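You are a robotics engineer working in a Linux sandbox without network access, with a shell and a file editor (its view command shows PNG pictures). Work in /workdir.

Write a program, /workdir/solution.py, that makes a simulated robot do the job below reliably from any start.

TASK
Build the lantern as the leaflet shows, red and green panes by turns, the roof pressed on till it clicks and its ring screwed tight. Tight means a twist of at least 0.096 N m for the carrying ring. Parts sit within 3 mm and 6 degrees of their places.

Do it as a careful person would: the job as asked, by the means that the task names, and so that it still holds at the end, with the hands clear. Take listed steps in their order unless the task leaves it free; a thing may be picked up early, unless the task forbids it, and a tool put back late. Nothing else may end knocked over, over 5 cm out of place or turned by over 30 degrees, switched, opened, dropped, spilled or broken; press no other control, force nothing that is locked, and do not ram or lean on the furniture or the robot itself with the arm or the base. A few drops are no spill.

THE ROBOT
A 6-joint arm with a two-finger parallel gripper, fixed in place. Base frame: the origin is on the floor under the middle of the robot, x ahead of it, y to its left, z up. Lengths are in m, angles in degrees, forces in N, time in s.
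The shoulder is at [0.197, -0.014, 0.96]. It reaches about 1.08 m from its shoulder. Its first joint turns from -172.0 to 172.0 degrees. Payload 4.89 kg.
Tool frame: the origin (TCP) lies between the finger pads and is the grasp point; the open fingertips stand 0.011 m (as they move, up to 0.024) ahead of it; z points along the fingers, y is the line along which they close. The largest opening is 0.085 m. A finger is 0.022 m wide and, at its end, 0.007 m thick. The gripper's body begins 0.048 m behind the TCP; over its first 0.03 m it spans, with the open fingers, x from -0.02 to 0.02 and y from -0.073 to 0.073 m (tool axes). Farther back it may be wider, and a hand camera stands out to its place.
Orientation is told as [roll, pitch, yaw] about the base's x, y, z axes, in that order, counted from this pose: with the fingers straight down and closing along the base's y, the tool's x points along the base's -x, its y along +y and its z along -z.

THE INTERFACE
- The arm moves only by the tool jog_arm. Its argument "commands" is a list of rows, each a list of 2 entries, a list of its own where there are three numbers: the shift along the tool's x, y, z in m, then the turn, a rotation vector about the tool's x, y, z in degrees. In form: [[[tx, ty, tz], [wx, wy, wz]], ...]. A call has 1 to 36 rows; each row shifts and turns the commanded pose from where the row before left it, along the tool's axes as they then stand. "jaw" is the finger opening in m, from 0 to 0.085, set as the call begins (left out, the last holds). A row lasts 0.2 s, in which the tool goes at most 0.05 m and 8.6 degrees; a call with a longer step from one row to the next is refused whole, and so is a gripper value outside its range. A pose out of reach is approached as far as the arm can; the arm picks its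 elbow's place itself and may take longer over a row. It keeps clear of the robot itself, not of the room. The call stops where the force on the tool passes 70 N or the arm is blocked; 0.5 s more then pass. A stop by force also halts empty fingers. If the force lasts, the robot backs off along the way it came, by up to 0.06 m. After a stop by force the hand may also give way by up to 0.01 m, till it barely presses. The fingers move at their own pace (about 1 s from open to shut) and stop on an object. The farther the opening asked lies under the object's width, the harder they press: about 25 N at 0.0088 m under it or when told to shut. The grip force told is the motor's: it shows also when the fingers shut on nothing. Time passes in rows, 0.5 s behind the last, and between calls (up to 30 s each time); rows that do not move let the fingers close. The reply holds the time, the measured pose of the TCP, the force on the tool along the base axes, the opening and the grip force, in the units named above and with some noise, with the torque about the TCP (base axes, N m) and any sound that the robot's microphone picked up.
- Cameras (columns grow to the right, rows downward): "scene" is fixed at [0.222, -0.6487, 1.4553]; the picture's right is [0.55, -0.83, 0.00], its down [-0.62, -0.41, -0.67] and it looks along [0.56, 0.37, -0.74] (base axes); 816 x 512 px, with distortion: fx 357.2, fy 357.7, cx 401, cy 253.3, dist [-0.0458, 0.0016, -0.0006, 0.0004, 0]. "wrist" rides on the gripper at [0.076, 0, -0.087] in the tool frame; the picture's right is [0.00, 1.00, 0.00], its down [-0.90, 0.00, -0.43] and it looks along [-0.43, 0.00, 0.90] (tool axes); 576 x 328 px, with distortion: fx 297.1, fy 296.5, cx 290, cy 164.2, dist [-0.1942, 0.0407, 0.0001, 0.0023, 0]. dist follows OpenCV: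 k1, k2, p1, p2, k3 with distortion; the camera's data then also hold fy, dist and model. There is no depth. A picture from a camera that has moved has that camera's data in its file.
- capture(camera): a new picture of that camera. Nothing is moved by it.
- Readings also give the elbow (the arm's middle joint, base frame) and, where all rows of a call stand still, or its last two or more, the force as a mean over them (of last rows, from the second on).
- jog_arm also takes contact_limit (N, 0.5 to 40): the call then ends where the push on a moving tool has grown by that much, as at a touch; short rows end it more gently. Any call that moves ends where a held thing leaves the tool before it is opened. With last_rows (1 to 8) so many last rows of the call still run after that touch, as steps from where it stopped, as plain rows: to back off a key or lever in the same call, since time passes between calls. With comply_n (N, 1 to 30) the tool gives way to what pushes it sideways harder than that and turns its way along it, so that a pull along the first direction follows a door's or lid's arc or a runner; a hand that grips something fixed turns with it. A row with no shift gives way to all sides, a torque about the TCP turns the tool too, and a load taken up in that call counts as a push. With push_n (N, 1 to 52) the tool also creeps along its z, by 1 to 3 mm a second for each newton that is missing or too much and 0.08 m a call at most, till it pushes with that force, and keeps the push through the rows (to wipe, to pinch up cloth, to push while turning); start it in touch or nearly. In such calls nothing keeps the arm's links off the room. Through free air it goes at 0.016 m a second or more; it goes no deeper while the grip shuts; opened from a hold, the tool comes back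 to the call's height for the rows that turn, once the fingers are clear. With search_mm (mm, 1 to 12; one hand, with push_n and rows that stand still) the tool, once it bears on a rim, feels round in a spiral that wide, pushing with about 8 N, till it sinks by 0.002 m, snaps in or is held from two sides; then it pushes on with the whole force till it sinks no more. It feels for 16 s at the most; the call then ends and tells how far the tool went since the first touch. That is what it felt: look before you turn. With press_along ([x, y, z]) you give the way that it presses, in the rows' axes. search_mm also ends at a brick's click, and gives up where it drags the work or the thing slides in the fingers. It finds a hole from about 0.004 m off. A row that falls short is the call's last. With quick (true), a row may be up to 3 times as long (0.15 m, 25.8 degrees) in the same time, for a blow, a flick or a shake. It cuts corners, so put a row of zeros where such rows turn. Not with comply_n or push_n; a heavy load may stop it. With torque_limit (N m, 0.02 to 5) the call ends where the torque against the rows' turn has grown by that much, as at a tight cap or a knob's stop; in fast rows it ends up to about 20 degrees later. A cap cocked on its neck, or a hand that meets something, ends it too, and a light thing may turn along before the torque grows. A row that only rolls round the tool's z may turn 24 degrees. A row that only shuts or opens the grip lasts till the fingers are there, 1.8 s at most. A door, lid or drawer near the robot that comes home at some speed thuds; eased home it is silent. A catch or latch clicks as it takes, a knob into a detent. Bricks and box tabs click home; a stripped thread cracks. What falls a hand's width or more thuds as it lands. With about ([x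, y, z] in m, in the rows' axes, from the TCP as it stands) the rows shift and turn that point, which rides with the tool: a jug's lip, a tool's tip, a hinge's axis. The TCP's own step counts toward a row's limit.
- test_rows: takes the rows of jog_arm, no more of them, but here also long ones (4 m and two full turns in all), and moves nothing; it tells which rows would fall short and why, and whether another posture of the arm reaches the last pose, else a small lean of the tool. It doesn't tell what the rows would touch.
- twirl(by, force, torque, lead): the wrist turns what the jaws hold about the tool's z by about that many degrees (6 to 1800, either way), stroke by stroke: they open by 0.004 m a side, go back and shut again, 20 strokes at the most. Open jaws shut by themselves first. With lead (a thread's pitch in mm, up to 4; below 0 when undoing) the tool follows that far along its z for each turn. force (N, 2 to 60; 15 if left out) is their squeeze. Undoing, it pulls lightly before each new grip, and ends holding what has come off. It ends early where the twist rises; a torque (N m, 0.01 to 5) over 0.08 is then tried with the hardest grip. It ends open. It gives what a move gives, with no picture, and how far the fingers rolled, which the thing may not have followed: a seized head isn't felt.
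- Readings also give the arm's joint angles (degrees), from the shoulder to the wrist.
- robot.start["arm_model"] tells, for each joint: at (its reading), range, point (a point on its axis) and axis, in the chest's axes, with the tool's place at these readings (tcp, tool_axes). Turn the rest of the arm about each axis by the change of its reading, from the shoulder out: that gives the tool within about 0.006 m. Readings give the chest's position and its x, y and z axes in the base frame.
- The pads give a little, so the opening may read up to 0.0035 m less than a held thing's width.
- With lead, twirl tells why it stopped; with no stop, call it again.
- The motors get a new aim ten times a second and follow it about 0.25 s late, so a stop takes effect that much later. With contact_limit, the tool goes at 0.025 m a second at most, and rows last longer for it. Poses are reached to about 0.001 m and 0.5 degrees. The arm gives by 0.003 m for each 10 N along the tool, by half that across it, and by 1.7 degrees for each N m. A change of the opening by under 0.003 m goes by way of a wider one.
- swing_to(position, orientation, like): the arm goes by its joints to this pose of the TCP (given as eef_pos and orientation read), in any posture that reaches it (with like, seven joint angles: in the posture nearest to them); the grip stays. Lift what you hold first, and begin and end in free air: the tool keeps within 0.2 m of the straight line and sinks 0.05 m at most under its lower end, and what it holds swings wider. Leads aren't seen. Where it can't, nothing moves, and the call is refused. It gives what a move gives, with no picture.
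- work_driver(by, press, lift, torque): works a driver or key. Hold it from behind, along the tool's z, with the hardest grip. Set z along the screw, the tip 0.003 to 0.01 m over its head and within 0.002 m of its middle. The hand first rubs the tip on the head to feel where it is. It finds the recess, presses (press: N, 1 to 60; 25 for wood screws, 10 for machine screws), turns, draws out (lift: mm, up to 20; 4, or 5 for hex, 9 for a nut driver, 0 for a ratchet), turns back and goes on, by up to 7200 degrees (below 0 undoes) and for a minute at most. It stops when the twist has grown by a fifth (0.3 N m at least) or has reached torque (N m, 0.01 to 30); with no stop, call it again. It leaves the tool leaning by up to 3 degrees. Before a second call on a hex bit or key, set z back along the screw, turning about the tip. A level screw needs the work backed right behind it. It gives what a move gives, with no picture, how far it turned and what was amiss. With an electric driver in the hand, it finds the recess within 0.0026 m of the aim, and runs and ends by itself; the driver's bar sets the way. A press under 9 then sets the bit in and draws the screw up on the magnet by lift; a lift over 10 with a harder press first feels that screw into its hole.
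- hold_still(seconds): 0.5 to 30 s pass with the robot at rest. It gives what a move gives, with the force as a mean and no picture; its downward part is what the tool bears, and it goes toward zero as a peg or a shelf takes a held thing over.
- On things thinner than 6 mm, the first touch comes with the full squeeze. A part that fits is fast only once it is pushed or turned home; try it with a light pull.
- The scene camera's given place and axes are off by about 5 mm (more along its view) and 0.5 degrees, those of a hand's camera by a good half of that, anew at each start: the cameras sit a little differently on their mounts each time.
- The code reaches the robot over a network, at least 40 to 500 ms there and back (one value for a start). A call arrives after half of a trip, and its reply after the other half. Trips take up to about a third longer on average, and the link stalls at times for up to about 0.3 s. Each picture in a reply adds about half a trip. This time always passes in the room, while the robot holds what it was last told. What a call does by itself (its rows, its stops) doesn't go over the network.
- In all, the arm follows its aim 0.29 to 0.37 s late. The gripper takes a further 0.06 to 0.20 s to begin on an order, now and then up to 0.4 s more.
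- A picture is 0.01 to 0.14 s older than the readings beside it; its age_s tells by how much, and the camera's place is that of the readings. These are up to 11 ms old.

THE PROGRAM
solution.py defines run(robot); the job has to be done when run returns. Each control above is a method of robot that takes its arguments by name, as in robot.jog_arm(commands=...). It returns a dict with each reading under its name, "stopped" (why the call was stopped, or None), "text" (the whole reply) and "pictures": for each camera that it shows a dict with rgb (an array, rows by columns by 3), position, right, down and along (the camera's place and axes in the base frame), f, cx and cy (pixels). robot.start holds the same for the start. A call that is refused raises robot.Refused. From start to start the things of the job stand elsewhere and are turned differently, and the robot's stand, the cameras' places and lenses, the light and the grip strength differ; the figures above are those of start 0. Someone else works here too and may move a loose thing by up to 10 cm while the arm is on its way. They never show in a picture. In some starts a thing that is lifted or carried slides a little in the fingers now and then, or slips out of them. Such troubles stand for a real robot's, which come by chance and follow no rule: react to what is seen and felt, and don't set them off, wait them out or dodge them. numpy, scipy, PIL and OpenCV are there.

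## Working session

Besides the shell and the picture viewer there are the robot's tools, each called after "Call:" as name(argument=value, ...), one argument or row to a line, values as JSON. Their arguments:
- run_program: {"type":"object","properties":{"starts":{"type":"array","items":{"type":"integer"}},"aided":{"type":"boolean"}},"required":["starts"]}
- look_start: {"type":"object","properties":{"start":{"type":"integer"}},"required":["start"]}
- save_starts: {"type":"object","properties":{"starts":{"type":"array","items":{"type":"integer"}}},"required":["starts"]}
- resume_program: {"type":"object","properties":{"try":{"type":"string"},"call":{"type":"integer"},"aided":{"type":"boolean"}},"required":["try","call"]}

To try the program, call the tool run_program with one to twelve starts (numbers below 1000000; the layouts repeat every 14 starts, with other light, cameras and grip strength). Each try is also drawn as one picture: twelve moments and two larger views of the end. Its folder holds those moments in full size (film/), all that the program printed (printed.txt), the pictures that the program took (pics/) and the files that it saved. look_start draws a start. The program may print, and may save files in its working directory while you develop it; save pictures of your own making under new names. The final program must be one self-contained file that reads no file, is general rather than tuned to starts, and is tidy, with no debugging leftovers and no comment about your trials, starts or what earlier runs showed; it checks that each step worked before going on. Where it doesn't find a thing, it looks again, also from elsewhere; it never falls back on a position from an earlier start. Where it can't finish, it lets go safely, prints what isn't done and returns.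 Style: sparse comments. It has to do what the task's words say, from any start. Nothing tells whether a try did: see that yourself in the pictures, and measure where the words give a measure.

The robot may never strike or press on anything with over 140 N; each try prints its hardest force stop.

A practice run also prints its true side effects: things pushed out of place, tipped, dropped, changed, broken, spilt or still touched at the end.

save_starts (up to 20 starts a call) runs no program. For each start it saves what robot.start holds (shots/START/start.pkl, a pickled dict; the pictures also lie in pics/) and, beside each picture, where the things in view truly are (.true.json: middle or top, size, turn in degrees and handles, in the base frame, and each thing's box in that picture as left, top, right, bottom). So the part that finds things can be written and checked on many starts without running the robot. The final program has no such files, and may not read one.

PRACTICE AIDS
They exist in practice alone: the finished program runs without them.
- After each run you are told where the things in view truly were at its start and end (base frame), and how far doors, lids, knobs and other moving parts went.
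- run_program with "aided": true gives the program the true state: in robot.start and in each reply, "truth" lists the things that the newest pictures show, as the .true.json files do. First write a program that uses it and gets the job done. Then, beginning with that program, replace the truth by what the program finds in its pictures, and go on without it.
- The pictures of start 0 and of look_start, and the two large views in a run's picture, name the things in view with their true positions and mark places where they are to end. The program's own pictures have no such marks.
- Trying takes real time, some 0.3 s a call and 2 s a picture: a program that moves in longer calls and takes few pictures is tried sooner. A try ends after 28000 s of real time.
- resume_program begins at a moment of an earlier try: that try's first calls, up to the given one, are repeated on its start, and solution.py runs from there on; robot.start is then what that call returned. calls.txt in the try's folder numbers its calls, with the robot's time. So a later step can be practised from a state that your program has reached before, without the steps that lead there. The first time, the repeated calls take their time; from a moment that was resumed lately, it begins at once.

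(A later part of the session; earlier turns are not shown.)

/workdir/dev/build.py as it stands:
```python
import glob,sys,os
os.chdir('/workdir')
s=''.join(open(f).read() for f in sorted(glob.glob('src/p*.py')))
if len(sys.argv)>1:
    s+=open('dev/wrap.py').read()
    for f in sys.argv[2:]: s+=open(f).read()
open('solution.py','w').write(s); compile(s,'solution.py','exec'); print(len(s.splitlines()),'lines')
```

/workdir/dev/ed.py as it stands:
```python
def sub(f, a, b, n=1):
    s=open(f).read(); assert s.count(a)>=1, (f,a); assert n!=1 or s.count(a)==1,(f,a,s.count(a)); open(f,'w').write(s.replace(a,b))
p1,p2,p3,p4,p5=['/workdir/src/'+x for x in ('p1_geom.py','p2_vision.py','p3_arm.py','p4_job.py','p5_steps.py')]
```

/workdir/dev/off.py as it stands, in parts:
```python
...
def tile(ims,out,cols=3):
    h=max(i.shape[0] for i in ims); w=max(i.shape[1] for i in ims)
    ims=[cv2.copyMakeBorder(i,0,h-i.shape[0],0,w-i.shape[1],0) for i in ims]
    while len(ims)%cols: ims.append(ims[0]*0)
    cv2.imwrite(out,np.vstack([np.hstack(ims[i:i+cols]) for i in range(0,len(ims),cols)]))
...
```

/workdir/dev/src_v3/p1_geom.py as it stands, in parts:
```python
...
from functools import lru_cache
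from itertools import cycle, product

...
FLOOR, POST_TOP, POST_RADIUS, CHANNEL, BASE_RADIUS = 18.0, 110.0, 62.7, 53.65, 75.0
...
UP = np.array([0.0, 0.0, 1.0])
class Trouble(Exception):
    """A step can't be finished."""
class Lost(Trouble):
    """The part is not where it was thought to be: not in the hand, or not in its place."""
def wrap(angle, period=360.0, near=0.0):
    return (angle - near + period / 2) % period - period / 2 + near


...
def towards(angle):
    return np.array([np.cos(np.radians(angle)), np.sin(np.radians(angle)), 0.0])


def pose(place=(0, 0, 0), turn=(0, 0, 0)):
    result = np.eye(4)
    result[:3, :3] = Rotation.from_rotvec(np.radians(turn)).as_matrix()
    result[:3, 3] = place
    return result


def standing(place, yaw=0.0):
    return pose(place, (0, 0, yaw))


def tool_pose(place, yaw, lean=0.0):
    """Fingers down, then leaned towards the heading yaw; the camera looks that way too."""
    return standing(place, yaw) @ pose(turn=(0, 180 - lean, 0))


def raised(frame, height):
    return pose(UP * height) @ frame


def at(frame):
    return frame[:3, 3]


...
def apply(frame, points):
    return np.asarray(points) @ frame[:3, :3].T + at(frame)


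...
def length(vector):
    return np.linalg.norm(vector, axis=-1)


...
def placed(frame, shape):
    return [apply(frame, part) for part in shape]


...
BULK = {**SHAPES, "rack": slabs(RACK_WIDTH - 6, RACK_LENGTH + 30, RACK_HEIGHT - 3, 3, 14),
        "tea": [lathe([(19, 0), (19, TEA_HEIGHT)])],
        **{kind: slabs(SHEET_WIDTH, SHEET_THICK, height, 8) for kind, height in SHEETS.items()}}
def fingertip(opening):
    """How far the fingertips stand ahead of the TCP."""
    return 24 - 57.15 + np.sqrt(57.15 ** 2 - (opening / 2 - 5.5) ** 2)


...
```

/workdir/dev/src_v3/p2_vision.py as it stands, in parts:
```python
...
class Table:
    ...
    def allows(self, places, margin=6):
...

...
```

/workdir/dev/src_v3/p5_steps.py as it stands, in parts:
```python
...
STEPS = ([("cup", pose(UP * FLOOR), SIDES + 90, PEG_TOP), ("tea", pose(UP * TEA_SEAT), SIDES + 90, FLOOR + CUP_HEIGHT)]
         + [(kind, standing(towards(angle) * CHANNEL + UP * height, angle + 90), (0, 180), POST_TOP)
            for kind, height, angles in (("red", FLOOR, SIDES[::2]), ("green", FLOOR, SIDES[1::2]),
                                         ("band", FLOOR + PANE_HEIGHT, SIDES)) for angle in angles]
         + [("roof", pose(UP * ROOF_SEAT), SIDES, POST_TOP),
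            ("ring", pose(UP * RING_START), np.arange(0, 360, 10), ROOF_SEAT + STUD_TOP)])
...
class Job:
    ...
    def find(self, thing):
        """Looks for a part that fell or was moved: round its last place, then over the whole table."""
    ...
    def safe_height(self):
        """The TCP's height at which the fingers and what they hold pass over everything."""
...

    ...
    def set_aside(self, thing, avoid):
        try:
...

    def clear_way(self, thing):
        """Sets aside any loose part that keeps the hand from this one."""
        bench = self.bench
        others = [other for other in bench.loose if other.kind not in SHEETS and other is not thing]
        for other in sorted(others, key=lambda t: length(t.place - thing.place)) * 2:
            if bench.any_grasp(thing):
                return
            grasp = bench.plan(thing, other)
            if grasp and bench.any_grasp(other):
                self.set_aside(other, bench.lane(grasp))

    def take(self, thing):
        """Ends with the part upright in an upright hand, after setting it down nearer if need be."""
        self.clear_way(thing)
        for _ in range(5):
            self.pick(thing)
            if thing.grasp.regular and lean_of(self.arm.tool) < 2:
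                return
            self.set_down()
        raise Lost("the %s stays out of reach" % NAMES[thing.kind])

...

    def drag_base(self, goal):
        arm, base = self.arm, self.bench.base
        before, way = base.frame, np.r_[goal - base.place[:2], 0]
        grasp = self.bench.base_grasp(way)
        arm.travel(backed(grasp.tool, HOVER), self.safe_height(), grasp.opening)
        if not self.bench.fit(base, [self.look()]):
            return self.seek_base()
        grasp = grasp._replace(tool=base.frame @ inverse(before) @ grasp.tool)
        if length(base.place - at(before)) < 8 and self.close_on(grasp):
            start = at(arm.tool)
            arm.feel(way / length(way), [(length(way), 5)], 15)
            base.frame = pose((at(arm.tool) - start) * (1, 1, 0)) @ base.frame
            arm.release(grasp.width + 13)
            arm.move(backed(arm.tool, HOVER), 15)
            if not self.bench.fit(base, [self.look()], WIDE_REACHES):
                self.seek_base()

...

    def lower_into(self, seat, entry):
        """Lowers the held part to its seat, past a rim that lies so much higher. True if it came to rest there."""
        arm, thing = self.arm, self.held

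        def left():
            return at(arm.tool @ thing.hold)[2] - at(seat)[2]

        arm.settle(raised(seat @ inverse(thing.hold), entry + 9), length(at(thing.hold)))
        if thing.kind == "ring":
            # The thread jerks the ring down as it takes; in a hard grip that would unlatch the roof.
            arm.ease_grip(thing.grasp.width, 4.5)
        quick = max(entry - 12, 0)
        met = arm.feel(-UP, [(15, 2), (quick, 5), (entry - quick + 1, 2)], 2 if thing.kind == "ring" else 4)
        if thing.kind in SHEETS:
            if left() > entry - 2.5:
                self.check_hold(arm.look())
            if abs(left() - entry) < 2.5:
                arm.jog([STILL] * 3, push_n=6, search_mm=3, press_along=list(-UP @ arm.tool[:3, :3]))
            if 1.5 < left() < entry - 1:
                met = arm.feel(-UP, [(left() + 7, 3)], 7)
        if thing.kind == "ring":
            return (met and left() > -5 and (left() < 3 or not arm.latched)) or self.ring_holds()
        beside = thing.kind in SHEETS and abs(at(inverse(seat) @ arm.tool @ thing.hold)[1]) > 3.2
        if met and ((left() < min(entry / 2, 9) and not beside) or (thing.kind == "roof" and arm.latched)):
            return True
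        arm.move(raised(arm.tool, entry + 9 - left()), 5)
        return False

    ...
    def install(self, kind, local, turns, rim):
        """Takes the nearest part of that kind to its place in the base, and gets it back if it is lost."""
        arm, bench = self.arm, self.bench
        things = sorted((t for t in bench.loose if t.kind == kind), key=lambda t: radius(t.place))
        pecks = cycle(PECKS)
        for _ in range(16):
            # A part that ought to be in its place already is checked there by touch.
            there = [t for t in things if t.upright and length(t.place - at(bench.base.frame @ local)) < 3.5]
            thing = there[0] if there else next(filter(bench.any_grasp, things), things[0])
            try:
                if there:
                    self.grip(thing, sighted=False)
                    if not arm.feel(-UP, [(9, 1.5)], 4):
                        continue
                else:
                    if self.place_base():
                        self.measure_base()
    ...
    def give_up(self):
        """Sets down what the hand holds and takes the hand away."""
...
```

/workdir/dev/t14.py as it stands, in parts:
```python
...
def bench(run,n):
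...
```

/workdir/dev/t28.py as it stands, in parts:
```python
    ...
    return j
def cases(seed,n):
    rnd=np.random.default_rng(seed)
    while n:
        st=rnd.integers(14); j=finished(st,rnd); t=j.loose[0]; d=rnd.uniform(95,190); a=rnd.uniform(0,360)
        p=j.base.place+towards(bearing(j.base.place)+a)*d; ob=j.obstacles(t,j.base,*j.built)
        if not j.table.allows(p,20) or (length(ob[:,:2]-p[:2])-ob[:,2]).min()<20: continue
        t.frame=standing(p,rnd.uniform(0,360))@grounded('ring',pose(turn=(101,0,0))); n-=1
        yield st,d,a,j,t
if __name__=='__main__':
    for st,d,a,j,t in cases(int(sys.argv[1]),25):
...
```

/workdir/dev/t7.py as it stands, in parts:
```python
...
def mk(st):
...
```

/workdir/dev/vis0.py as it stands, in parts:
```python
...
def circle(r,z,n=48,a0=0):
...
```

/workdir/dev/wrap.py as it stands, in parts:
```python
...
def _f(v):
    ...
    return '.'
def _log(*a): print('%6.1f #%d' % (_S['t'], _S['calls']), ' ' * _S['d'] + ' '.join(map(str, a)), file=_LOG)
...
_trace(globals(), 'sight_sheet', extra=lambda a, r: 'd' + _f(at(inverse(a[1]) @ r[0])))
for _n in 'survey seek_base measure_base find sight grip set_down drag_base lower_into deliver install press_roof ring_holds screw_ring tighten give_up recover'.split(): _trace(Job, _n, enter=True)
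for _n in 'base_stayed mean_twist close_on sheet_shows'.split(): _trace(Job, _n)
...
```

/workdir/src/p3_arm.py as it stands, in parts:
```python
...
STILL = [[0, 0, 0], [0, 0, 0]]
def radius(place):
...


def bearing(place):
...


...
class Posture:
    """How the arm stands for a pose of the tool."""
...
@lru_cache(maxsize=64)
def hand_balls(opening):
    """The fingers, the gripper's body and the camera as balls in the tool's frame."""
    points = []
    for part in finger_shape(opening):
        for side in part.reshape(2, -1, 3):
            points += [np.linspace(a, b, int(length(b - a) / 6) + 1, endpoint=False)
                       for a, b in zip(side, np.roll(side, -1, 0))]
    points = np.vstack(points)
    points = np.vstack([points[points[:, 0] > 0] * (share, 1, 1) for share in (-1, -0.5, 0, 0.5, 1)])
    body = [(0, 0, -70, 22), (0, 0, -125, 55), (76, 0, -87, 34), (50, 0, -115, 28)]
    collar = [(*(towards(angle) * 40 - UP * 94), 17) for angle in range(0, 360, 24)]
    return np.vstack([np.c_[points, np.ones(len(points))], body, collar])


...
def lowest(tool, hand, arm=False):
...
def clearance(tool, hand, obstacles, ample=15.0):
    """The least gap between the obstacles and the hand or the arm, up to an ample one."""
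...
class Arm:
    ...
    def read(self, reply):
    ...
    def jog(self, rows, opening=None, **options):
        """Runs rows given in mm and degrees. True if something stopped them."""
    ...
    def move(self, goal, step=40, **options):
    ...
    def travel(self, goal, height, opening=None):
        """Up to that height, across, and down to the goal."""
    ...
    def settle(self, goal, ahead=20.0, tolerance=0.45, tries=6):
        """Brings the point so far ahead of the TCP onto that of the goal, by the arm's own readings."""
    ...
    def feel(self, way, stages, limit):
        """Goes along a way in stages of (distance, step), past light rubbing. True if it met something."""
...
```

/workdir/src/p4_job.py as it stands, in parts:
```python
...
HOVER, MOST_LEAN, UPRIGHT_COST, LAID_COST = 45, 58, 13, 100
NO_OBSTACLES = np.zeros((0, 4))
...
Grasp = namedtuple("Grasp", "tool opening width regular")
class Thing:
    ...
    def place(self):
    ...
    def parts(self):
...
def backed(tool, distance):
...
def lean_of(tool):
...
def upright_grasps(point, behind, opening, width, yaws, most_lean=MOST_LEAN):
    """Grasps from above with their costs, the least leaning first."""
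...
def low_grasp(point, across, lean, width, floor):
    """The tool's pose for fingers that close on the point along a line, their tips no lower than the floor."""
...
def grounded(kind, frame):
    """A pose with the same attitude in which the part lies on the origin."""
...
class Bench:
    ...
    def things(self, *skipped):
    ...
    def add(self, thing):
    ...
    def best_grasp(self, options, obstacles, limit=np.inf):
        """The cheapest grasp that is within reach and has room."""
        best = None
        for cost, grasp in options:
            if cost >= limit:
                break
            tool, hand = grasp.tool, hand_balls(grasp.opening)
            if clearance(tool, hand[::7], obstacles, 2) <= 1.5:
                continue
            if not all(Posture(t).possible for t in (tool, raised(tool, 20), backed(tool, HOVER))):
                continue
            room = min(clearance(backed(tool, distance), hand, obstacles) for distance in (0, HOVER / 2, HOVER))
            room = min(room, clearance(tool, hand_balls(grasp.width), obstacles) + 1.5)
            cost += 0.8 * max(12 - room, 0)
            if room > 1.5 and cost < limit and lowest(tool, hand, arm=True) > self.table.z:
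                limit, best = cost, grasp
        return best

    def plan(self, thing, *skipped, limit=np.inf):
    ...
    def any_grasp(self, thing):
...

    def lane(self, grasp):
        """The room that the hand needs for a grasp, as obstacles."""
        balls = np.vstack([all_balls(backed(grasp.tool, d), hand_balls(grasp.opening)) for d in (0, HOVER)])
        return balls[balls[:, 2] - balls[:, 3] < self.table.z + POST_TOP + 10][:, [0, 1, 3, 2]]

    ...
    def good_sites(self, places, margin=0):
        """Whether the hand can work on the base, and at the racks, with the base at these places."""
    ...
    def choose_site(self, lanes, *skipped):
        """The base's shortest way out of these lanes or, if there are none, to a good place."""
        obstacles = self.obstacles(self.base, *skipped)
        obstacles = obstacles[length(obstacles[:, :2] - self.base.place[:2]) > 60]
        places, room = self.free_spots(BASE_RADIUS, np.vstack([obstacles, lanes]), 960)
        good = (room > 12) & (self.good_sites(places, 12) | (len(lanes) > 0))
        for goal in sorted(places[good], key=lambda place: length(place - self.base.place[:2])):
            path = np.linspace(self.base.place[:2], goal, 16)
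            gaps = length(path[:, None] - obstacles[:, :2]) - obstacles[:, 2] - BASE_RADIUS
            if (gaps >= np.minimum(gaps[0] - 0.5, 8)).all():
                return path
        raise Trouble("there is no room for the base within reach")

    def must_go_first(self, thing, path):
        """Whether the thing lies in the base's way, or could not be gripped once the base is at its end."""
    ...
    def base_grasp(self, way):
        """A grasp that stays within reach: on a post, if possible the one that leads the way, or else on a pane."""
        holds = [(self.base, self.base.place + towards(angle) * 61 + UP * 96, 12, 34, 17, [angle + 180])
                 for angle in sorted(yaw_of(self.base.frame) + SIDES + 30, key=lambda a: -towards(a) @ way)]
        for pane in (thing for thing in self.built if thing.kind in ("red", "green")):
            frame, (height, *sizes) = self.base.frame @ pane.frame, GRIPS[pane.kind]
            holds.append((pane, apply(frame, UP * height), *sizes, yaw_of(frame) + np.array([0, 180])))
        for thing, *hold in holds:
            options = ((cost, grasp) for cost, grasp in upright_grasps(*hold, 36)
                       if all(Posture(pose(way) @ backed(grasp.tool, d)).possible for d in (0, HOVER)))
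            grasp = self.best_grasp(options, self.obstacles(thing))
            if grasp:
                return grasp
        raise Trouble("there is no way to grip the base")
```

```bash
cd /workdir && python3 - <<'E'
exec(open('dev/ed.py').read())
sub(p3,'''def hand_balls(opening):
    """The fingers, the gripper's body and the camera as balls in the tool's frame."""''','''def hand_balls(opening, thinned=1):
    """The fingers, the gripper's body and the camera as balls in the tool's frame."""''')
sub(p3,'''for share in (-1, -0.5, 0, 0.5, 1)])
''','''for share in (-1, -0.5, 0, 0.5, 1)])[::thinned]
''')
sub(p4,'clearance(tool, hand[::7], obstacles, 2)','clearance(tool, hand_balls(grasp.opening, 7), obstacles, 2)')
sub(p4,'''    def lane(self, grasp):
''','''    def strokes(self, thing):
        """Ways to draw a part into the open under the shut fingertips: their pose on it, and the stroke."""
        corners, obstacles = np.vstack(placed(thing.frame, BULK[thing.kind])), self.obstacles(thing)
        middle, bars = corners.mean(0), obstacles[obstacles[:, 3] > corners[:, 2].min() + 3]
        ways = np.array([towards(angle) * size for size in (60, 35) for angle in range(0, 360, 20)])
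        ends = middle + ways
        room = length(ends[:, None, :2] - bars[:, :2]) - bars[:, 2] - 0.3 * (bars[:, 3] - self.table.z)
        merit = np.minimum(room.min(1), 50) - 0.3 * np.maximum(radius(ends) - 800, 0) + 0.1 * length(ways)
        for way in ways[np.argsort(-merit)]:
            steps = np.linspace(0 * way, way, 6)
            gaps = np.array([(length((corners + step)[:, None, :2] - bars[:, :2]) - bars[:, 2]).min() for step in steps])
            if (gaps < min(gaps[0] - 1, 5)).any() or not self.table.allows(middle + way, 45):
                continue
            swept = np.vstack([obstacles - np.r_[step, 0] for step in steps])
            for share in (0, 0.6):
                point = middle + share * way * ((corners - middle) @ way).max() / (way @ way)
                options = upright_grasps(point, 0, 0, 0, bearing(point) + np.arange(0, 360, 20))
                grasp = self.best_grasp((o for o in options if Posture(pose(way) @ o[1].tool).possible), swept)
                if grasp:
                    yield grasp.tool, way
                    break

    def lane(self, grasp):
''')
sub(p4,'''                return path
        raise Trouble("there is no room for the base within reach")
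''','''                return path
        return None
''')
sub(p4,'''                return grasp
        raise Trouble("there is no way to grip the base")
''','''                return grasp
        return None
''')
sub(p5,'''    def drag_base(self, goal):
        arm, base = self.arm, self.bench.base
        before, way = base.frame, np.r_[goal - base.place[:2], 0]
        grasp = self.bench.base_grasp(way)
        arm.travel''','''    def drag_base(self, grasp, way):
        arm, base, before = self.arm, self.bench.base, self.bench.base.frame
        arm.travel''')
s=open(p5).read(); a=s.index('        bench = self.bench\n        for attempt in range(10):'); b=s.index('    def lower_into')
s=s[:a]+'''        bench, moved = self.bench, False
        for _ in range(10):
            lanes = bench.lanes()
            if bench.good_sites(bench.base.place) and not len(lanes):
                break
            small = [thing for thing in bench.loose if thing.kind in ("cup", "tea", "ring") and bench.plan(thing)]
            path = bench.choose_site(lanes, *small)
            if path is None:
                break
            first = [thing for thing in small if bench.must_go_first(thing, path)]
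            if first:
                track = np.c_[path, np.tile((BASE_RADIUS + 10, 0), (len(path), 1))]
                self.set_aside(min(first, key=lambda t: radius(t.place)), np.vstack([lanes, track]))
            else:
                way = np.r_[path[-1] - path[0], 0]
                grasp = bench.base_grasp(way)
                if not grasp:
                    break
                self.drag_base(grasp, way)
            moved = True
        if not bench.good_sites(bench.base.place):
            raise Trouble("could not bring the base within reach")
        return moved

'''+s[b:]
open(p5,'w').write(s)
sub(p5,'''    def take(self, thing):
        """Ends with the part upright in an upright hand, after setting it down nearer if need be."""
        self.clear_way(thing)
''','''    def draw_out(self, thing):
        """Draws a part that the hand can't grip into the open, under the shut fingertips."""
        arm, strokes = self.arm, list(islice(self.bench.strokes(thing), len(thing.tried) % 3 + 1))
        if not strokes:
            return
        tool, way = strokes[-1]
        above = np.vstack(thing.parts())[:, 2].max() + 8 - apply(tool, (0, 0, fingertip(0)))[2]
        thing.tried.append(tool)
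        arm.travel(backed(raised(tool, above), HOVER), self.safe_height(), 0)
        if not arm.move(raised(tool, above), 8, contact_limit=8):
            arm.settle(raised(tool, above), tolerance=1, tries=2)
            arm.feel(-UP, [(above + 4, 2)], 3)
            arm.move(pose(way) @ arm.tool, 3, push_n=5, press_along=list(-UP @ arm.tool[:3, :3]))
            thing.frame = pose(way) @ thing.frame
        arm.move(raised(arm.tool, above), 8)
        arm.move(backed(arm.tool, HOVER), 15)

    def take(self, thing):
        """Ends with the part upright in an upright hand, after setting it down nearer if need be."""
        self.clear_way(thing)
        if not self.bench.any_grasp(thing):
            self.draw_out(thing)
            raise Lost("there is no room to grip it")
''')
sub(p5,'''next(filter(bench.any_grasp, things), things[0])''','''next(filter(bench.any_grasp, things), min(things, key=lambda t: bool(t.rack)))''')
sub(p1,'from itertools import cycle, product','from itertools import cycle, islice, product')
sub('dev/wrap.py','set_down drag_base','set_down draw_out drag_base')
E
cat > dev/t30.py <<'E'
# parts lying flush against racks or the lantern: is there a grasp, or strokes that lead to one?
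src=open('/workdir/dev/t28.py').read(); exec(src[:src.index('def cases')])
def staged(st,rnd,kind):
    j=mk(st)
    if not j.good_sites(j.base.place):
        small=[t for t in j.loose if t.kind in('cup','tea')]
        j.base.frame=standing([*j.choose_site(NO_OBSTACLES,*small)[-1],740],0)
    j.base.frame=standing(j.base.place,rnd.uniform(0,60))
    n={'cup':0,'tea':1,'red':3,'band':11,'roof':14,'ring':15}[kind]
    if kind!='cup': j.loose=[t for t in j.loose if not(t.kind in('cup','tea') and t.kind!=kind)]
    for k,local,turns,rim in STEPS[:n]:
        t=next((t for t in j.loose if t.kind==k),None)
        if t is None: t=Thing(k); j.loose.append(t)
        t.frame=j.base.frame@local; j.add(t)
    t=next((t for t in j.loose if t.kind==kind),None)
    if t is None: t=Thing(kind); j.loose.append(t)
    t.rack=None
    return j,t
def case(rnd,kind):
    while True:
        st=rnd.integers(14); j,t=staged(st,rnd,kind)
        tilt={'cup':80,'ring':101,'tea':rnd.choice([0,90]),'roof':rnd.choice([0,118])}.get(kind,90)
        rest=standing((0,0,0),rnd.uniform(0,360))@grounded(kind,pose(turn=(tilt,0,0)))
        near=j.base if kind=='ring' or rnd.random()<.3 else j.racks[rnd.integers(2)]
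        c=near.place if near is j.base else apply(near.frame,(0,rnd.uniform(-100,100),0))
        w=towards(rnd.uniform(0,360)); ob=j.obstacles(t); gap=rnd.uniform(0,6)
        for d in range(40,220,2):
            t.frame=pose(c+w*d)@rest; p=np.vstack(placed(t.frame,BULK[kind]))
            if (length(p[:,None,:2]-ob[:,:2])-ob[:,2]).min()>gap and (length(p.mean(0)[:2]-ob[:,:2])-ob[:,2]).min()>0: break
        if j.table.allows(t.place,30): return st,j,t,near
if __name__=='__main__':
  rnd=np.random.default_rng(int(sys.argv[1]))
  for kind in sys.argv[3:]:
    ok=0; out=[]
    for i in range(int(sys.argv[2])):
        st,j,t,near=case(rnd,kind); t0=time.time()
        if j.any_grasp(t): ok+=1; continue
        o=f'{near.kind} r{radius(t.place):.0f}'
        for k in range(4):
            s=next(j.strokes(t),None)
            if not s: o+=' NOSTROKE'; break
            t.frame=pose(s[1])@t.frame; o+=f' l{lean_of(s[0]):.0f}/{length(s[1]):.0f}'
            if j.any_grasp(t): o+=' ok'; break
        else: o+=' STUCK'
        out.append(o+f' {time.time()-t0:.0f}s')
    print(kind,'direct',ok,'|',' | '.join(out),flush=True)
E
(timeout 500 python3 dev/t30.py 1 25 ring cup > /tmp/a.txt 2>&1 &) ; timeout 500 python3 dev/t30.py 2 25 tea red band roof; sleep 5; cat /tmp/a.txt
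```

```text
tea direct 18 | base r850 l6/60 ok 2s | rack r769 NOSTROKE 2s | rack r793 l0/60 ok 2s | base r886 l0/60 ok 3s | rack r938 l12/60 ok 5s | rack r1018 NOSTROKE 7s | rack r729 l3/35 ok 3s
red direct 22 | rack r817 NOSTROKE 22s | base r820 NOSTROKE 3s | base r914 l0/60 ok 1s
band direct 22 | base r858 NOSTROKE 30s | base r825 NOSTROKE 38s | base r847 NOSTROKE 9s
roof direct 22 | rack r781 l0/60 ok 5s | rack r748 l0/60 ok 4s | rack r803 NOSTROKE 59s
ring direct 13 | base r913 l27/60 ok 4s | base r785 l18/60 ok 1s | base r669 l18/60 ok 1s | base r792 l18/60 ok 1s | base r799 l18/60 ok 1s | base r884 l21/60 ok 5s | base r755 NOSTROKE 1s | base r639 NOSTROKE 58s | base r837 l12/60 ok 6s | base r845 l18/60 ok 1s | base r732 l18/60 ok 1s | base r663 l18/60 ok 1s
cup direct 23 | base r924 l0/60 ok 2s | rack r770 NOSTROKE 10s
```

```bash
cd /workdir && cat > dev/t31.py <<'E'
src=open('/workdir/dev/t30.py').read(); exec(src[:src.index('if __name__')])
def draw(j,t,txt):
    c=np.vstack(t.parts()).mean(0); im=np.full((300,300,3),255,np.uint8); P=lambda p:(int(150-(p[1]-c[1])),int(150-(p[0]-c[0])))
    for o in sorted(j.obstacles(t),key=lambda o:o[3]): g=int(220-(o[3]-740)); cv2.circle(im,P(o),int(o[2]),(g,g,g),-1)
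    for p in placed(t.frame,BULK[t.kind]): cv2.fillConvexPoly(im,cv2.convexHull(np.array([P(q) for q in p])),(0,140,255))
    cv2.line(im,(150,150),P(c-towards(bearing(c))*140),(255,0,0)); cv2.putText(im,txt,(3,14),0,.45,(0,0,200)); return im
ims=[]
for seed,kinds in ((1,('ring','cup')),(2,('tea','red','band','roof'))):
  rnd=np.random.default_rng(seed)
  for kind in kinds:
    for i in range(25):
        st,j,t,near=case(rnd,kind)
        if j.any_grasp(t): continue
        n=[0]; bg=j.best_grasp
        def cnt(*a): n[0]+=1; return bg(*a) if n[0]<12 else None
        j.best_grasp=cnt
        if not next(j.strokes(t),None): ims.append(draw(j,t,f'{kind} r{radius(t.place):.0f} tries{n[0]}'))
tile(ims,'v/ns.png',4)
E
timeout 580 python3 dev/t31.py; ls v/ns.png
```

```text
v/ns.png
```

View /workdir/v/ns.png

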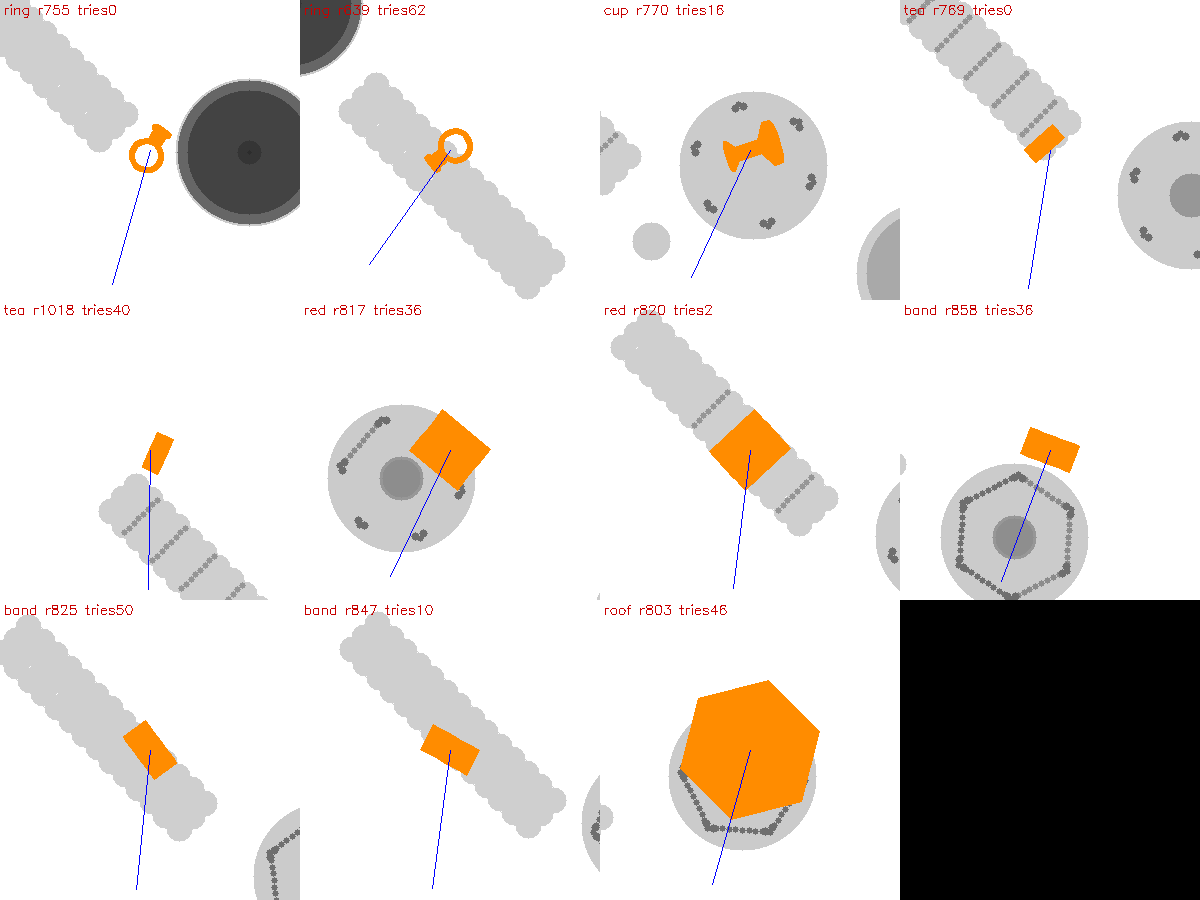

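```bash
cd /workdir && python3 - <<'E'
exec(open('dev/ed.py').read())
s=open(p4).read(); a=s.index('        for way in ways[np.argsort(-merit)]:'); b=s.index('    def lane(self')
s=s[:a]+'''        for way in ways[np.argsort(-merit)]:
            steps = np.linspace(0 * way, way, 6)
            gaps = [(length((corners + step)[:, None, :2] - bars[:, :2]) - bars[:, 2]).min() for step in steps]
            if min(gaps) < min(gaps[0], 2) - 4 or not self.table.allows(middle + way, 40):
                continue
            swept = np.vstack([obstacles - np.r_[step, 0] for step in steps])
            for share in (0, 0.6):
                point = middle + UP + share * way * ((corners - middle) @ way).max() / (way @ way)
                tools = (low_grasp(point, towards(angle), lean, 0, point[2])
                         for lean in sorted(range(-56, 57, 8), key=abs) for angle in range(0, 360, 30))
                grasp = self.best_grasp(((lean_of(tool), Grasp(tool, 0, 0, False)) for tool in tools
                                         if Posture(pose(way) @ tool).possible), swept)
                if grasp:
                    yield grasp.tool, way
                    break

'''+s[b:]
open(p4,'w').write(s)
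sub(p5,'''        above = np.vstack(thing.parts())[:, 2].max() + 8 - apply(tool, (0, 0, fingertip(0)))[2]
''','''        above = np.vstack(thing.parts())[:, 2].max() + 8 - lowest(tool, hand_balls(0))
''')
sub('dev/t30.py','''>0: break
        if j.table''','''>0: break
        else: continue
        if j.table''')
E
(timeout 550 python3 dev/t30.py 1 30 ring cup > /tmp/a.txt 2>&1 &) ; timeout 550 python3 dev/t30.py 2 30 tea red band roof; sleep 5; cat /tmp/a.txt; cat dev/x_drop.py; cat dev/x_lean.py
```

```text
tea direct 23 | base r850 l0/60 ok 2s | rack r793 l0/60 ok 2s | base r886 l0/60 ok 2s | rack r938 l16/60 ok 5s | rack r1018 NOSTROKE 4s | rack r934 l8/60 ok 2s | rack r943 l16/60 ok 5s
red direct 28 | base r914 l8/60 ok 1s | base r891 l8/60 ok 1s
band direct 29 | rack r1003 l24/60 ok 1s
roof direct 30 | 
ring direct 15 | base r913 NOSTROKE 9s | base r785 l32/60 ok 1s | base r669 l32/60 ok 1s | base r792 l32/60 ok 1s | base r799 l24/60 ok 1s | base r884 l24/60 ok 3s | base r755 l16/35 ok 1s | base r837 l16/60 ok 2s | base r845 l40/60 ok 1s | base r732 l32/60 ok 1s | base r663 l24/60 ok 1s | base r848 l32/60 ok 1s | base r846 l24/60 ok 1s | base r668 l32/60 ok 1s | base r748 l32/60 ok 1s
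cup direct 29 | base r924 l0/60 ok 2s

# deliberate drops, to exercise the recovery
_D = {'done': set(), 'rnd': None, 'bad': []}
CHANCE = {'cup': 1, 'tea': 1, 'red': .7, 'green': .6, 'band': .6, 'roof': .6, 'ring': 1}
_deliver, _install = Job.deliver, Job.install
def _deliver2(self, local, turns, entry):
    thing, arm = self.held, self.arm
    if _D['rnd'] is None: _D['rnd'] = np.random.default_rng(int(abs(at(self.bench.base.frame)).sum() * 1000) + SEED)
    rnd = _D['rnd']
    if id(thing) not in _D['done']:
        _D['done'].add(id(thing))
        if rnd.random() < CHANCE[thing.kind]:
            way, top = (self.bench.base.place - at(arm.tool)) * (1, 1, 0), self.safe_height() - at(arm.tool)[2]
            if rnd.random() < .7: arm.move(raised(arm.tool, top * rnd.uniform(.15, 1)), 25); phase = 'rise'
            else:
                self.rise(); phase = 'near'
                arm.move(pose(way / length(way) * rnd.uniform(5, max(min(length(way) - 110, 70), 10))) @ arm.tool @ pose(turn=(0, 0, rnd.uniform(-20, 20))))
            arm.holding = False; _log('DROP', thing.kind, phase, _f(arm.tool @ thing.hold))
            arm.jog([STILL] * 3, opening=arm.opening + 10)
            raise Lost('test drop')
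    return _deliver(self, local, turns, entry)
def _install2(self, kind, local, turns, rim):
    if kind in ('tea', 'band', 'ring') and any(length(p - at(local)[:2]) < 1 and k == {'tea': 'cup', 'ring': 'roof'}.get(kind, k) for k, p in _D['bad']): return
    try: _install(self, kind, local, turns, rim); _log('DONE', kind)
    except Trouble as e:
        _log('FAIL', kind, e); _D['bad'].append((kind, at(local)[:2]))
        if self.held: self.give_up(); self.held = None
        t = _D.get('thing')
        if t in self.bench.loose: self.bench.loose.remove(t); t.shape = t.shape; self.bench.racks.append(t) if t.place[2] < 790 else 0
_recover = Job.recover
def _recover2(self, thing, seat=None): _D['thing'] = thing; return _recover(self, thing, seat)
Job.deliver, Job.install, Job.recover = _deliver2, _install2, _recover2
SEED = 3

# deliberate drops, to exercise the recovery
_D = {'done': set(), 'rnd': None, 'bad': []}
CHANCE = {'cup': 0, 'tea': 0, 'red': 1, 'green': 1}
STEPS = STEPS[:7]
_deliver, _install = Job.deliver, Job.install
def _deliver2(self, local, turns, entry):
    thing, arm = self.held, self.arm
    if _D['rnd'] is None: _D['rnd'] = np.random.default_rng(int(abs(at(self.bench.base.frame)).sum() * 1000) + SEED)
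    rnd = _D['rnd']
    if id(thing) not in _D['done']:
        _D['done'].add(id(thing))
        if rnd.random() < CHANCE[thing.kind]:
            nb = [o for o in self.bench.loose if o is not thing and o.rack and length((o.place - at(arm.tool))[:2]) < 48]
            if not nb: return _deliver(self, local, turns, entry)
            o = nb[rnd.integers(len(nb))]; way = (o.place - at(arm.tool)) * (1, 1, 0); phase = 'lean'
            arm.move(raised(arm.tool, 50), 25)
            arm.move(pose(way / length(way) * rnd.uniform(10, 30)) @ arm.tool @ pose(turn=(0, 0, rnd.uniform(-8, 8))))
            arm.move(arm.tool @ pose(turn=(rnd.uniform(-3, 3), 0, 0)))
            arm.move(raised(arm.tool, rnd.uniform(0, 40)), 25)
            arm.holding = False; _log('DROP', thing.kind, phase, _f(arm.tool @ thing.hold))
            arm.jog([STILL] * 3, opening=arm.opening + 10)
            raise Lost('test drop')
    return _deliver(self, local, turns, entry)
def _install2(self, kind, local, turns, rim):
    if kind in ('tea', 'band', 'ring') and any(length(p - at(local)[:2]) < 1 and k == {'tea': 'cup', 'ring': 'roof'}.get(kind, k) for k, p in _D['bad']): return
    try: _install(self, kind, local, turns, rim); _log('DONE', kind)
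    except Trouble as e:
        _log('FAIL', kind, e); _D['bad'].append((kind, at(local)[:2]))
        if self.held: self.give_up(); self.held = None
        t = _D.get('thing')
        if t in self.bench.loose: self.bench.loose.remove(t); t.shape = t.shape; self.bench.racks.append(t) if t.place[2] < 790 else 0
_recover = Job.recover
def _recover2(self, thing, seat=None): _D['thing'] = thing; return _recover(self, thing, seat)
Job.deliver, Job.install, Job.recover = _deliver2, _install2, _recover2
SEED = 3
```

```bash
cd /workdir && cat > dev/x_draw.py <<'E'
# parts are dropped close beside a rack or the lantern; the first attempt on each is a forced draw_out
_D = {'done': set(), 'rnd': None, 'force': None}
STEPS = STEPS[:3] + STEPS[8:9] + STEPS[-2:]
_deliver, _take, _install = Job.deliver, Job.take, Job.install
def _deliver2(self, local, turns, entry):
    thing, arm, bench = self.held, self.arm, self.bench
    if _D['rnd'] is None: _D['rnd'] = np.random.default_rng(int(abs(at(bench.base.frame)).sum() * 1000) + SEED)
    rnd = _D['rnd']
    if thing.kind not in _D['done'] and thing.kind != 'roof':
        _D['done'].add(thing.kind); ob = bench.obstacles(thing)
        for _ in range(3000):
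            near = bench.base if thing.kind == 'ring' or rnd.random() < .3 else bench.racks[rnd.integers(2)]
            p = near.place + towards(rnd.uniform(0, 360)) * rnd.uniform(40, 130)
            gap = (length(p[:2] - ob[:, :2]) - ob[:, 2]).min()
            if not (22 < gap < 34 and bench.table.allows(p, 70)): continue
            tool = tool_pose(p + UP * rnd.uniform(40, 70), rnd.uniform(0, 360), rnd.uniform(25, 45)) @ pose(-at(thing.hold))
            if all(Posture(t).possible for t in (tool, raised(tool, 100))) and clearance(tool, hand_balls(arm.opening + 12), ob) > 8: break
        else: return _deliver(self, local, turns, entry)
        arm.travel(tool, self.safe_height())
        arm.holding = False; _log('DROP', thing.kind, near.kind, _f(arm.tool @ thing.hold))
        arm.jog([STILL] * 3, opening=arm.opening + 10); _D['force'] = thing
        raise Lost('test drop')
    return _deliver(self, local, turns, entry)
def _take2(self, thing):
    if _D['force'] is not None and _D['force'].kind == thing.kind:
        thing, _D['force'] = _D['force'], None; _log('DROP force; grasp', bool(self.bench.any_grasp(thing)))
        self.draw_out(thing); self.find(thing); _log('DROP after; grasp', bool(self.bench.any_grasp(thing)))
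        if not self.bench.any_grasp(thing): _D['force'] = thing
        raise Lost('drawn') if False else _Again()
    return _take(self, thing)
class _Again(Exception): pass
def _install2(self, *a):
    for _ in range(4):
        try: _install(self, *a); _log('DONE', a[0]); return
        except _Again: pass
        except Trouble as e:
            _log('FAIL', a[0], e)
            if self.held: self.give_up(); self.held = None
            return
Job.deliver, Job.take, Job.install = _deliver2, _take2, _install2
SEED = 1
E
python3 dev/build.py dev dev/x_draw.py
```

```text
1955 lines
```

Call:
run_program(
  starts=[0,4,6,9,11,13],
  aided=true,
)

```text
start 0: the program ran to its end; ended at 1142 s after 517 calls; force stops 0; side effects: none; picture: runs/042_start0/film.png
truly, at the start (base frame, m): lantern base middle [0.681, -0.349, 0.795], turned -113.0 degrees; red glass pane middle [0.841, -0.035, 0.779], turned -45.0 degrees; red glass pane middle [0.813, -0.064, 0.779], turned -45.0 degrees; green glass pane middle [0.785, -0.092, 0.779], turned -45.0 degrees; red glass pane middle [0.757, -0.12, 0.779], turned -45.0 degrees; green glass pane middle [0.728, -0.148, 0.779], turned -45.0 degrees; green glass pane middle [0.7, -0.177, 0.779], turned -45.0 degrees; pierced band middle [0.46, -0.417, 0.762], turned -45.0 degrees; pierced band middle [0.431, -0.445, 0.762], turned -45.0 degrees; pierced band middle [0.403, -0.474, 0.762], turned -45.0 degrees; pierced band middle [0.375, -0.502, 0.762], turned -45.0 degrees; pierced band middle [0.346, -0.53, 0.762], turned -45.0 degrees; pierced band middle [0.318, -0.559, 0.762], turned -45.0 degrees; candle cup middle [0.898, -0.125, 0.765], turned -2.0 degrees; tea light middle [0.859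, -0.205, 0.748], turned -41.0 degrees; lantern roof middle [0.6, -0.54, 0.777], turned 127.0 degrees
truly, at the end (base frame, m): lantern base middle [0.681, -0.349, 0.795], turned -113.0 degrees; red glass pane middle [0.841, -0.035, 0.779], turned -45.0 degrees; green glass pane middle [0.785, -0.092, 0.779], turned -45.0 degrees; red glass pane middle [0.863, -0.148, 0.741], turned 133.0 degrees; green glass pane middle [0.725, -0.149, 0.779], turned -45.0 degrees; green glass pane middle [0.7, -0.177, 0.779], turned -45.0 degrees; pierced band middle [0.811, -0.247, 0.741], turned -27.0 degrees; pierced band middle [0.403, -0.474, 0.762], turned -45.0 degrees; pierced band middle [0.375, -0.502, 0.762], turned -45.0 degrees; pierced band middle [0.346, -0.53, 0.762], turned -45.0 degrees; pierced band middle [0.318, -0.559, 0.762], turned -45.0 degrees; lantern roof middle [0.681, -0.349, 0.879], turned 127.0 degrees; carrying ring middle [0.681, -0.349, 0.933], turned 142.0 degrees; leaflet middle [0.867, -0.701, 0.873], turned -139.0 degrees

start 4: the program ran to its end; ended at 1135 s after 475 calls; force stops 0; side effects: none; picture: runs/042_start4/film.png
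truly, at the start (base frame, m): lantern base middle [0.834, -0.338, 0.795], turned 50.0 degrees; red glass pane middle [0.877, 0.0, 0.779], turned -45.0 degrees; red glass pane middle [0.849, -0.028, 0.779], turned -45.0 degrees; green glass pane middle [0.82, -0.057, 0.779], turned -45.0 degrees; red glass pane middle [0.792, -0.085, 0.779], turned -45.0 degrees; green glass pane middle [0.764, -0.113, 0.779], turned -45.0 degrees; green glass pane middle [0.735, -0.141, 0.779], turned -45.0 degrees; pierced band middle [0.495, -0.382, 0.762], turned -45.0 degrees; pierced band middle [0.467, -0.41, 0.762], turned -45.0 degrees; pierced band middle [0.438, -0.438, 0.762], turned -45.0 degrees; pierced band middle [0.41, -0.467, 0.762], turned -45.0 degrees; pierced band middle [0.382, -0.495, 0.762], turned -45.0 degrees; pierced band middle [0.354, -0.523, 0.762], turned -45.0 degrees; candle cup middle [0.909, -0.077, 0.765], turned 53.0 degrees; tea light middle [0.508, -0.242, 0.748], turned -136.0 degrees; lantern roof middle [0.582, -0.639, 0.777], turned -68.0 degrees
truly, at the end (base frame, m): lantern base middle [0.79, -0.295, 0.795], turned 40.0 degrees; red glass pane middle [0.877, 0.0, 0.779], turned -45.0 degrees; red glass pane middle [0.831, -0.261, 0.789], turned -50.0 degrees; green glass pane middle [0.82, -0.057, 0.779], turned -45.0 degrees; red glass pane middle [0.815, -0.184, 0.741], turned 27.0 degrees; green glass pane middle [0.764, -0.113, 0.779], turned -45.0 degrees; green glass pane middle [0.735, -0.141, 0.779], turned -45.0 degrees; pierced band middle [0.686, -0.267, 0.741], turned 69.0 degrees; pierced band middle [0.438, -0.438, 0.762], turned -45.0 degrees; pierced band middle [0.41, -0.467, 0.762], turned -45.0 degrees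; pierced band middle [0.382, -0.495, 0.762], turned -45.0 degrees; pierced band middle [0.353, -0.523, 0.762], turned -45.0 degrees; candle cup middle [0.789, -0.294, 0.783], turned 55.0 degrees; lantern roof middle [0.79, -0.295, 0.879], turned -20.0 degrees; carrying ring middle [0.79, -0.295, 0.933], turned 154.0 degrees; leaflet middle [1.017, -0.566, 0.873], turned -135.0 degrees

start 6: the program ran to its end; ended at 1325 s after 610 calls; force stops 0; side effects: none; picture: runs/042_start6/film.png
truly, at the start (base frame, m): lantern base middle [0.763, -0.296, 0.795], turned -38.0 degrees; red glass pane middle [0.948, 0.0, 0.779], turned -45.0 degrees; red glass pane middle [0.919, -0.028, 0.779], turned -45.0 degrees; green glass pane middle [0.891, -0.057, 0.779], turned -45.0 degrees; red glass pane middle [0.863, -0.085, 0.779], turned -45.0 degrees; green glass pane middle [0.834, -0.113, 0.779], turned -45.0 degrees; green glass pane middle [0.806, -0.141, 0.779], turned -45.0 degrees; pierced band middle [0.566, -0.382, 0.762], turned -45.0 degrees; pierced band middle [0.537, -0.41, 0.762], turned -45.0 degrees; pierced band middle [0.509, -0.438, 0.762], turned -45.0 degrees; pierced band middle [0.481, -0.467, 0.762], turned -45.0 degrees; pierced band middle [0.453, -0.495, 0.762], turned -45.0 degrees; pierced band middle [0.424, -0.523, 0.762], turned -45.0 degrees; candle cup middle [0.981, -0.288, 0.765], turned -101.0 degrees; tea light middle [0.967, -0.182, 0.748], turned 154.0 degrees; lantern roof middle [0.618, -0.559, 0.777], turned 113.0 degrees
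truly, at the end (base frame, m): lantern base middle [0.763, -0.296, 0.795], turned -38.0 degrees; red glass pane middle [0.948, 0.0, 0.779], turned -45.0 degrees; red glass pane middle [0.919, -0.028, 0.779], turned -45.0 degrees; green glass pane middle [0.891, -0.057, 0.779], turned -45.0 degrees; red glass pane middle [0.812, -0.276, 0.789], turned 112.0 degrees; green glass pane middle [0.834, -0.113, 0.779], turned -45.0 degrees; green glass pane middle [0.806, -0.141, 0.779], turned -45.0 degrees; pierced band middle [0.566, -0.382, 0.762], turned -45.0 degrees; pierced band middle [0.537, -0.41, 0.762], turned -45.0 degrees; pierced band middle [0.515, -0.55, 0.741], turned -16.0 degrees; pierced band middle [0.453, -0.495, 0.762], turned -45.0 degrees; pierced band middle [0.424, -0.523, 0.762], turned -45.0 degrees; candle cup middle [0.762, -0.296, 0.783], turned -61.0 degrees; lantern roof middle [0.763, -0.296, 0.879], turned 142.0 degrees; carrying ring middle [0.763, -0.296, 0.933], turned 100.0 degrees; leaflet middle [0.968, -0.578, 0.873], turned -130.0 degrees

start 9: the program ran to its end; ended at 1344 s after 578 calls; force stops 0; side effects: none; picture: runs/042_start9/film.png
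truly, at the start (base frame, m): lantern base middle [0.748, -0.218, 0.795], turned 151.0 degrees; red glass pane middle [1.018, 0.071, 0.779], turned -45.0 degrees; red glass pane middle [0.99, 0.042, 0.779], turned -45.0 degrees; green glass pane middle [0.962, 0.014, 0.779], turned -45.0 degrees; red glass pane middle [0.933, -0.014, 0.779], turned -45.0 degrees; green glass pane middle [0.905, -0.042, 0.779], turned -45.0 degrees; green glass pane middle [0.877, -0.071, 0.779], turned -45.0 degrees; pierced band middle [0.636, -0.311, 0.762], turned -45.0 degrees; pierced band middle [0.608, -0.339, 0.762], turned -45.0 degrees; pierced band middle [0.58, -0.368, 0.762], turned -45.0 degrees; pierced band middle [0.552, -0.396, 0.762], turned -45.0 degrees; pierced band middle [0.523, -0.424, 0.762], turned -45.0 degrees; pierced band middle [0.495, -0.453, 0.762], turned -45.0 degrees; candle cup middle [0.896, -0.425, 0.765], turned -104.0 degrees; tea light middle [0.911, -0.247, 0.748], turned 19.0 degrees; lantern roof middle [0.711, -0.488, 0.777], turned -150.0 degrees
truly, at the end (base frame, m): lantern base middle [0.782, -0.147, 0.795], turned 155.0 degrees; red glass pane middle [1.018, 0.071, 0.779], turned -45.0 degrees; red glass pane middle [0.99, 0.042, 0.779], turned -45.0 degrees; green glass pane middle [0.962, 0.014, 0.779], turned -45.0 degrees; green glass pane middle [0.905, -0.042, 0.779], turned -45.0 degrees; green glass pane middle [0.877, -0.071, 0.779], turned -45.0 degrees; pierced band middle [0.636, -0.311, 0.762], turned -45.0 degrees; pierced band middle [0.608, -0.339, 0.762], turned -45.0 degrees; pierced band middle [0.58, -0.368, 0.762], turned -45.0 degrees; pierced band middle [0.552, -0.396, 0.762], turned -45.0 degrees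; pierced band middle [0.588, -0.453, 0.741], turned 180.0 degrees; candle cup middle [0.782, -0.148, 0.783], turned -26.0 degrees; lantern roof middle [0.782, -0.147, 0.879], turned -145.0 degrees; carrying ring middle [0.782, -0.148, 0.933], turned -77.0 degrees

start 11: the program ran to its end; ended at 1312 s after 459 calls; force stops 0; side effects: none; picture: runs/042_start11/film.png
truly, at the start (base frame, m): lantern base middle [0.807, -0.208, 0.795], turned 92.0 degrees; red glass pane middle [0.912, 0.106, 0.779], turned -45.0 degrees; red glass pane middle [0.884, 0.078, 0.779], turned -45.0 degrees; green glass pane middle [0.856, 0.049, 0.779], turned -45.0 degrees; red glass pane middle [0.827, 0.021, 0.779], turned -45.0 degrees; green glass pane middle [0.799, -0.007, 0.779], turned -45.0 degrees; green glass pane middle [0.771, -0.035, 0.779], turned -45.0 degrees; pierced band middle [0.53, -0.276, 0.762], turned -45.0 degrees; pierced band middle [0.502, -0.304, 0.762], turned -45.0 degrees; pierced band middle [0.474, -0.332, 0.762], turned -45.0 degrees; pierced band middle [0.445, -0.361, 0.762], turned -45.0 degrees; pierced band middle [0.417, -0.389, 0.762], turned -45.0 degrees; pierced band middle [0.389, -0.417, 0.762], turned -45.0 degrees; candle cup middle [0.659, -0.392, 0.765], turned -144.0 degrees; tea light middle [1.037, 0.06, 0.748], turned 75.0 degrees; lantern roof middle [0.634, -0.598, 0.777], turned 60.0 degrees
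truly, at the end (base frame, m): lantern base middle [0.807, -0.208, 0.795], turned 92.0 degrees; red glass pane middle [0.912, 0.106, 0.779], turned -45.0 degrees; red glass pane middle [0.884, 0.078, 0.779], turned -45.0 degrees; green glass pane middle [0.858, 0.052, 0.779], turned -45.0 degrees; red glass pane middle [0.853, -0.18, 0.789], turned 122.0 degrees; green glass pane middle [0.799, -0.007, 0.779], turned -45.0 degrees; green glass pane middle [0.771, -0.035, 0.779], turned -45.0 degrees; pierced band middle [0.53, -0.276, 0.762], turned -45.0 degrees; pierced band middle [0.502, -0.304, 0.762], turned -45.0 degrees; pierced band middle [0.66, -0.262, 0.754], turned 22.0 degrees; candle cup middle [0.806, -0.208, 0.783], turned -164.0 degrees; lantern roof middle [0.807, -0.208, 0.879], turned 91.0 degrees; carrying ring middle [0.762, -0.074, 0.749], turned -118.0 degrees; leaflet middle [0.966, -0.384, 0.873], turned -132.0 degrees

start 13: the program ran to its end; ended at 1147 s after 482 calls; force stops 0; side effects: none; picture: runs/042_start13/film.png
truly, at the start (base frame, m): lantern base middle [0.765, -0.3, 0.795], turned 117.0 degrees; red glass pane middle [0.912, 0.035, 0.779], turned -45.0 degrees; red glass pane middle [0.884, 0.007, 0.779], turned -45.0 degrees; green glass pane middle [0.856, -0.021, 0.779], turned -45.0 degrees; red glass pane middle [0.827, -0.05, 0.779], turned -45.0 degrees; green glass pane middle [0.799, -0.078, 0.779], turned -45.0 degrees; green glass pane middle [0.771, -0.106, 0.779], turned -45.0 degrees; pierced band middle [0.53, -0.346, 0.762], turned -45.0 degrees; pierced band middle [0.502, -0.375, 0.762], turned -45.0 degrees; pierced band middle [0.474, -0.403, 0.762], turned -45.0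 degrees; pierced band middle [0.445, -0.431, 0.762], turned -45.0 degrees; pierced band middle [0.417, -0.46, 0.762], turned -45.0 degrees; pierced band middle [0.389, -0.488, 0.762], turned -45.0 degrees; candle cup middle [0.91, -0.163, 0.765], turned -86.0 degrees; tea light middle [1.013, 0.057, 0.748], turned 161.0 degrees; lantern roof middle [0.582, -0.582, 0.777], turned 4.0 degrees
truly, at the end (base frame, m): lantern base middle [0.709, -0.266, 0.795], turned 118.0 degrees; red glass pane middle [0.912, 0.035, 0.779], turned -45.0 degrees; red glass pane middle [0.884, 0.007, 0.779], turned -45.0 degrees; green glass pane middle [0.856, -0.021, 0.779], turned -45.0 degrees; red glass pane middle [0.763, -0.268, 0.789], turned -92.0 degrees; green glass pane middle [0.799, -0.078, 0.779], turned -45.0 degrees; green glass pane middle [0.771, -0.106, 0.779], turned -45.0 degrees; pierced band middle [0.53, -0.346, 0.762], turned -45.0 degrees; pierced band middle [0.502, -0.375, 0.762], turned -45.0 degrees; pierced band middle [0.915, -0.083, 0.741], turned 59.0 degrees; pierced band middle [0.417, -0.46, 0.762], turned -45.0 degrees; pierced band middle [0.389, -0.488, 0.762], turned -45.0 degrees; candle cup middle [0.709, -0.266, 0.783], turned -130.0 degrees; tea light middle [0.709, -0.266, 0.809], turned 156.0 degrees; lantern roof middle [0.709, -0.266, 0.879], turned -2.0 degrees; carrying ring middle [0.709, -0.266, 0.933], turned 156.0 degrees
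```

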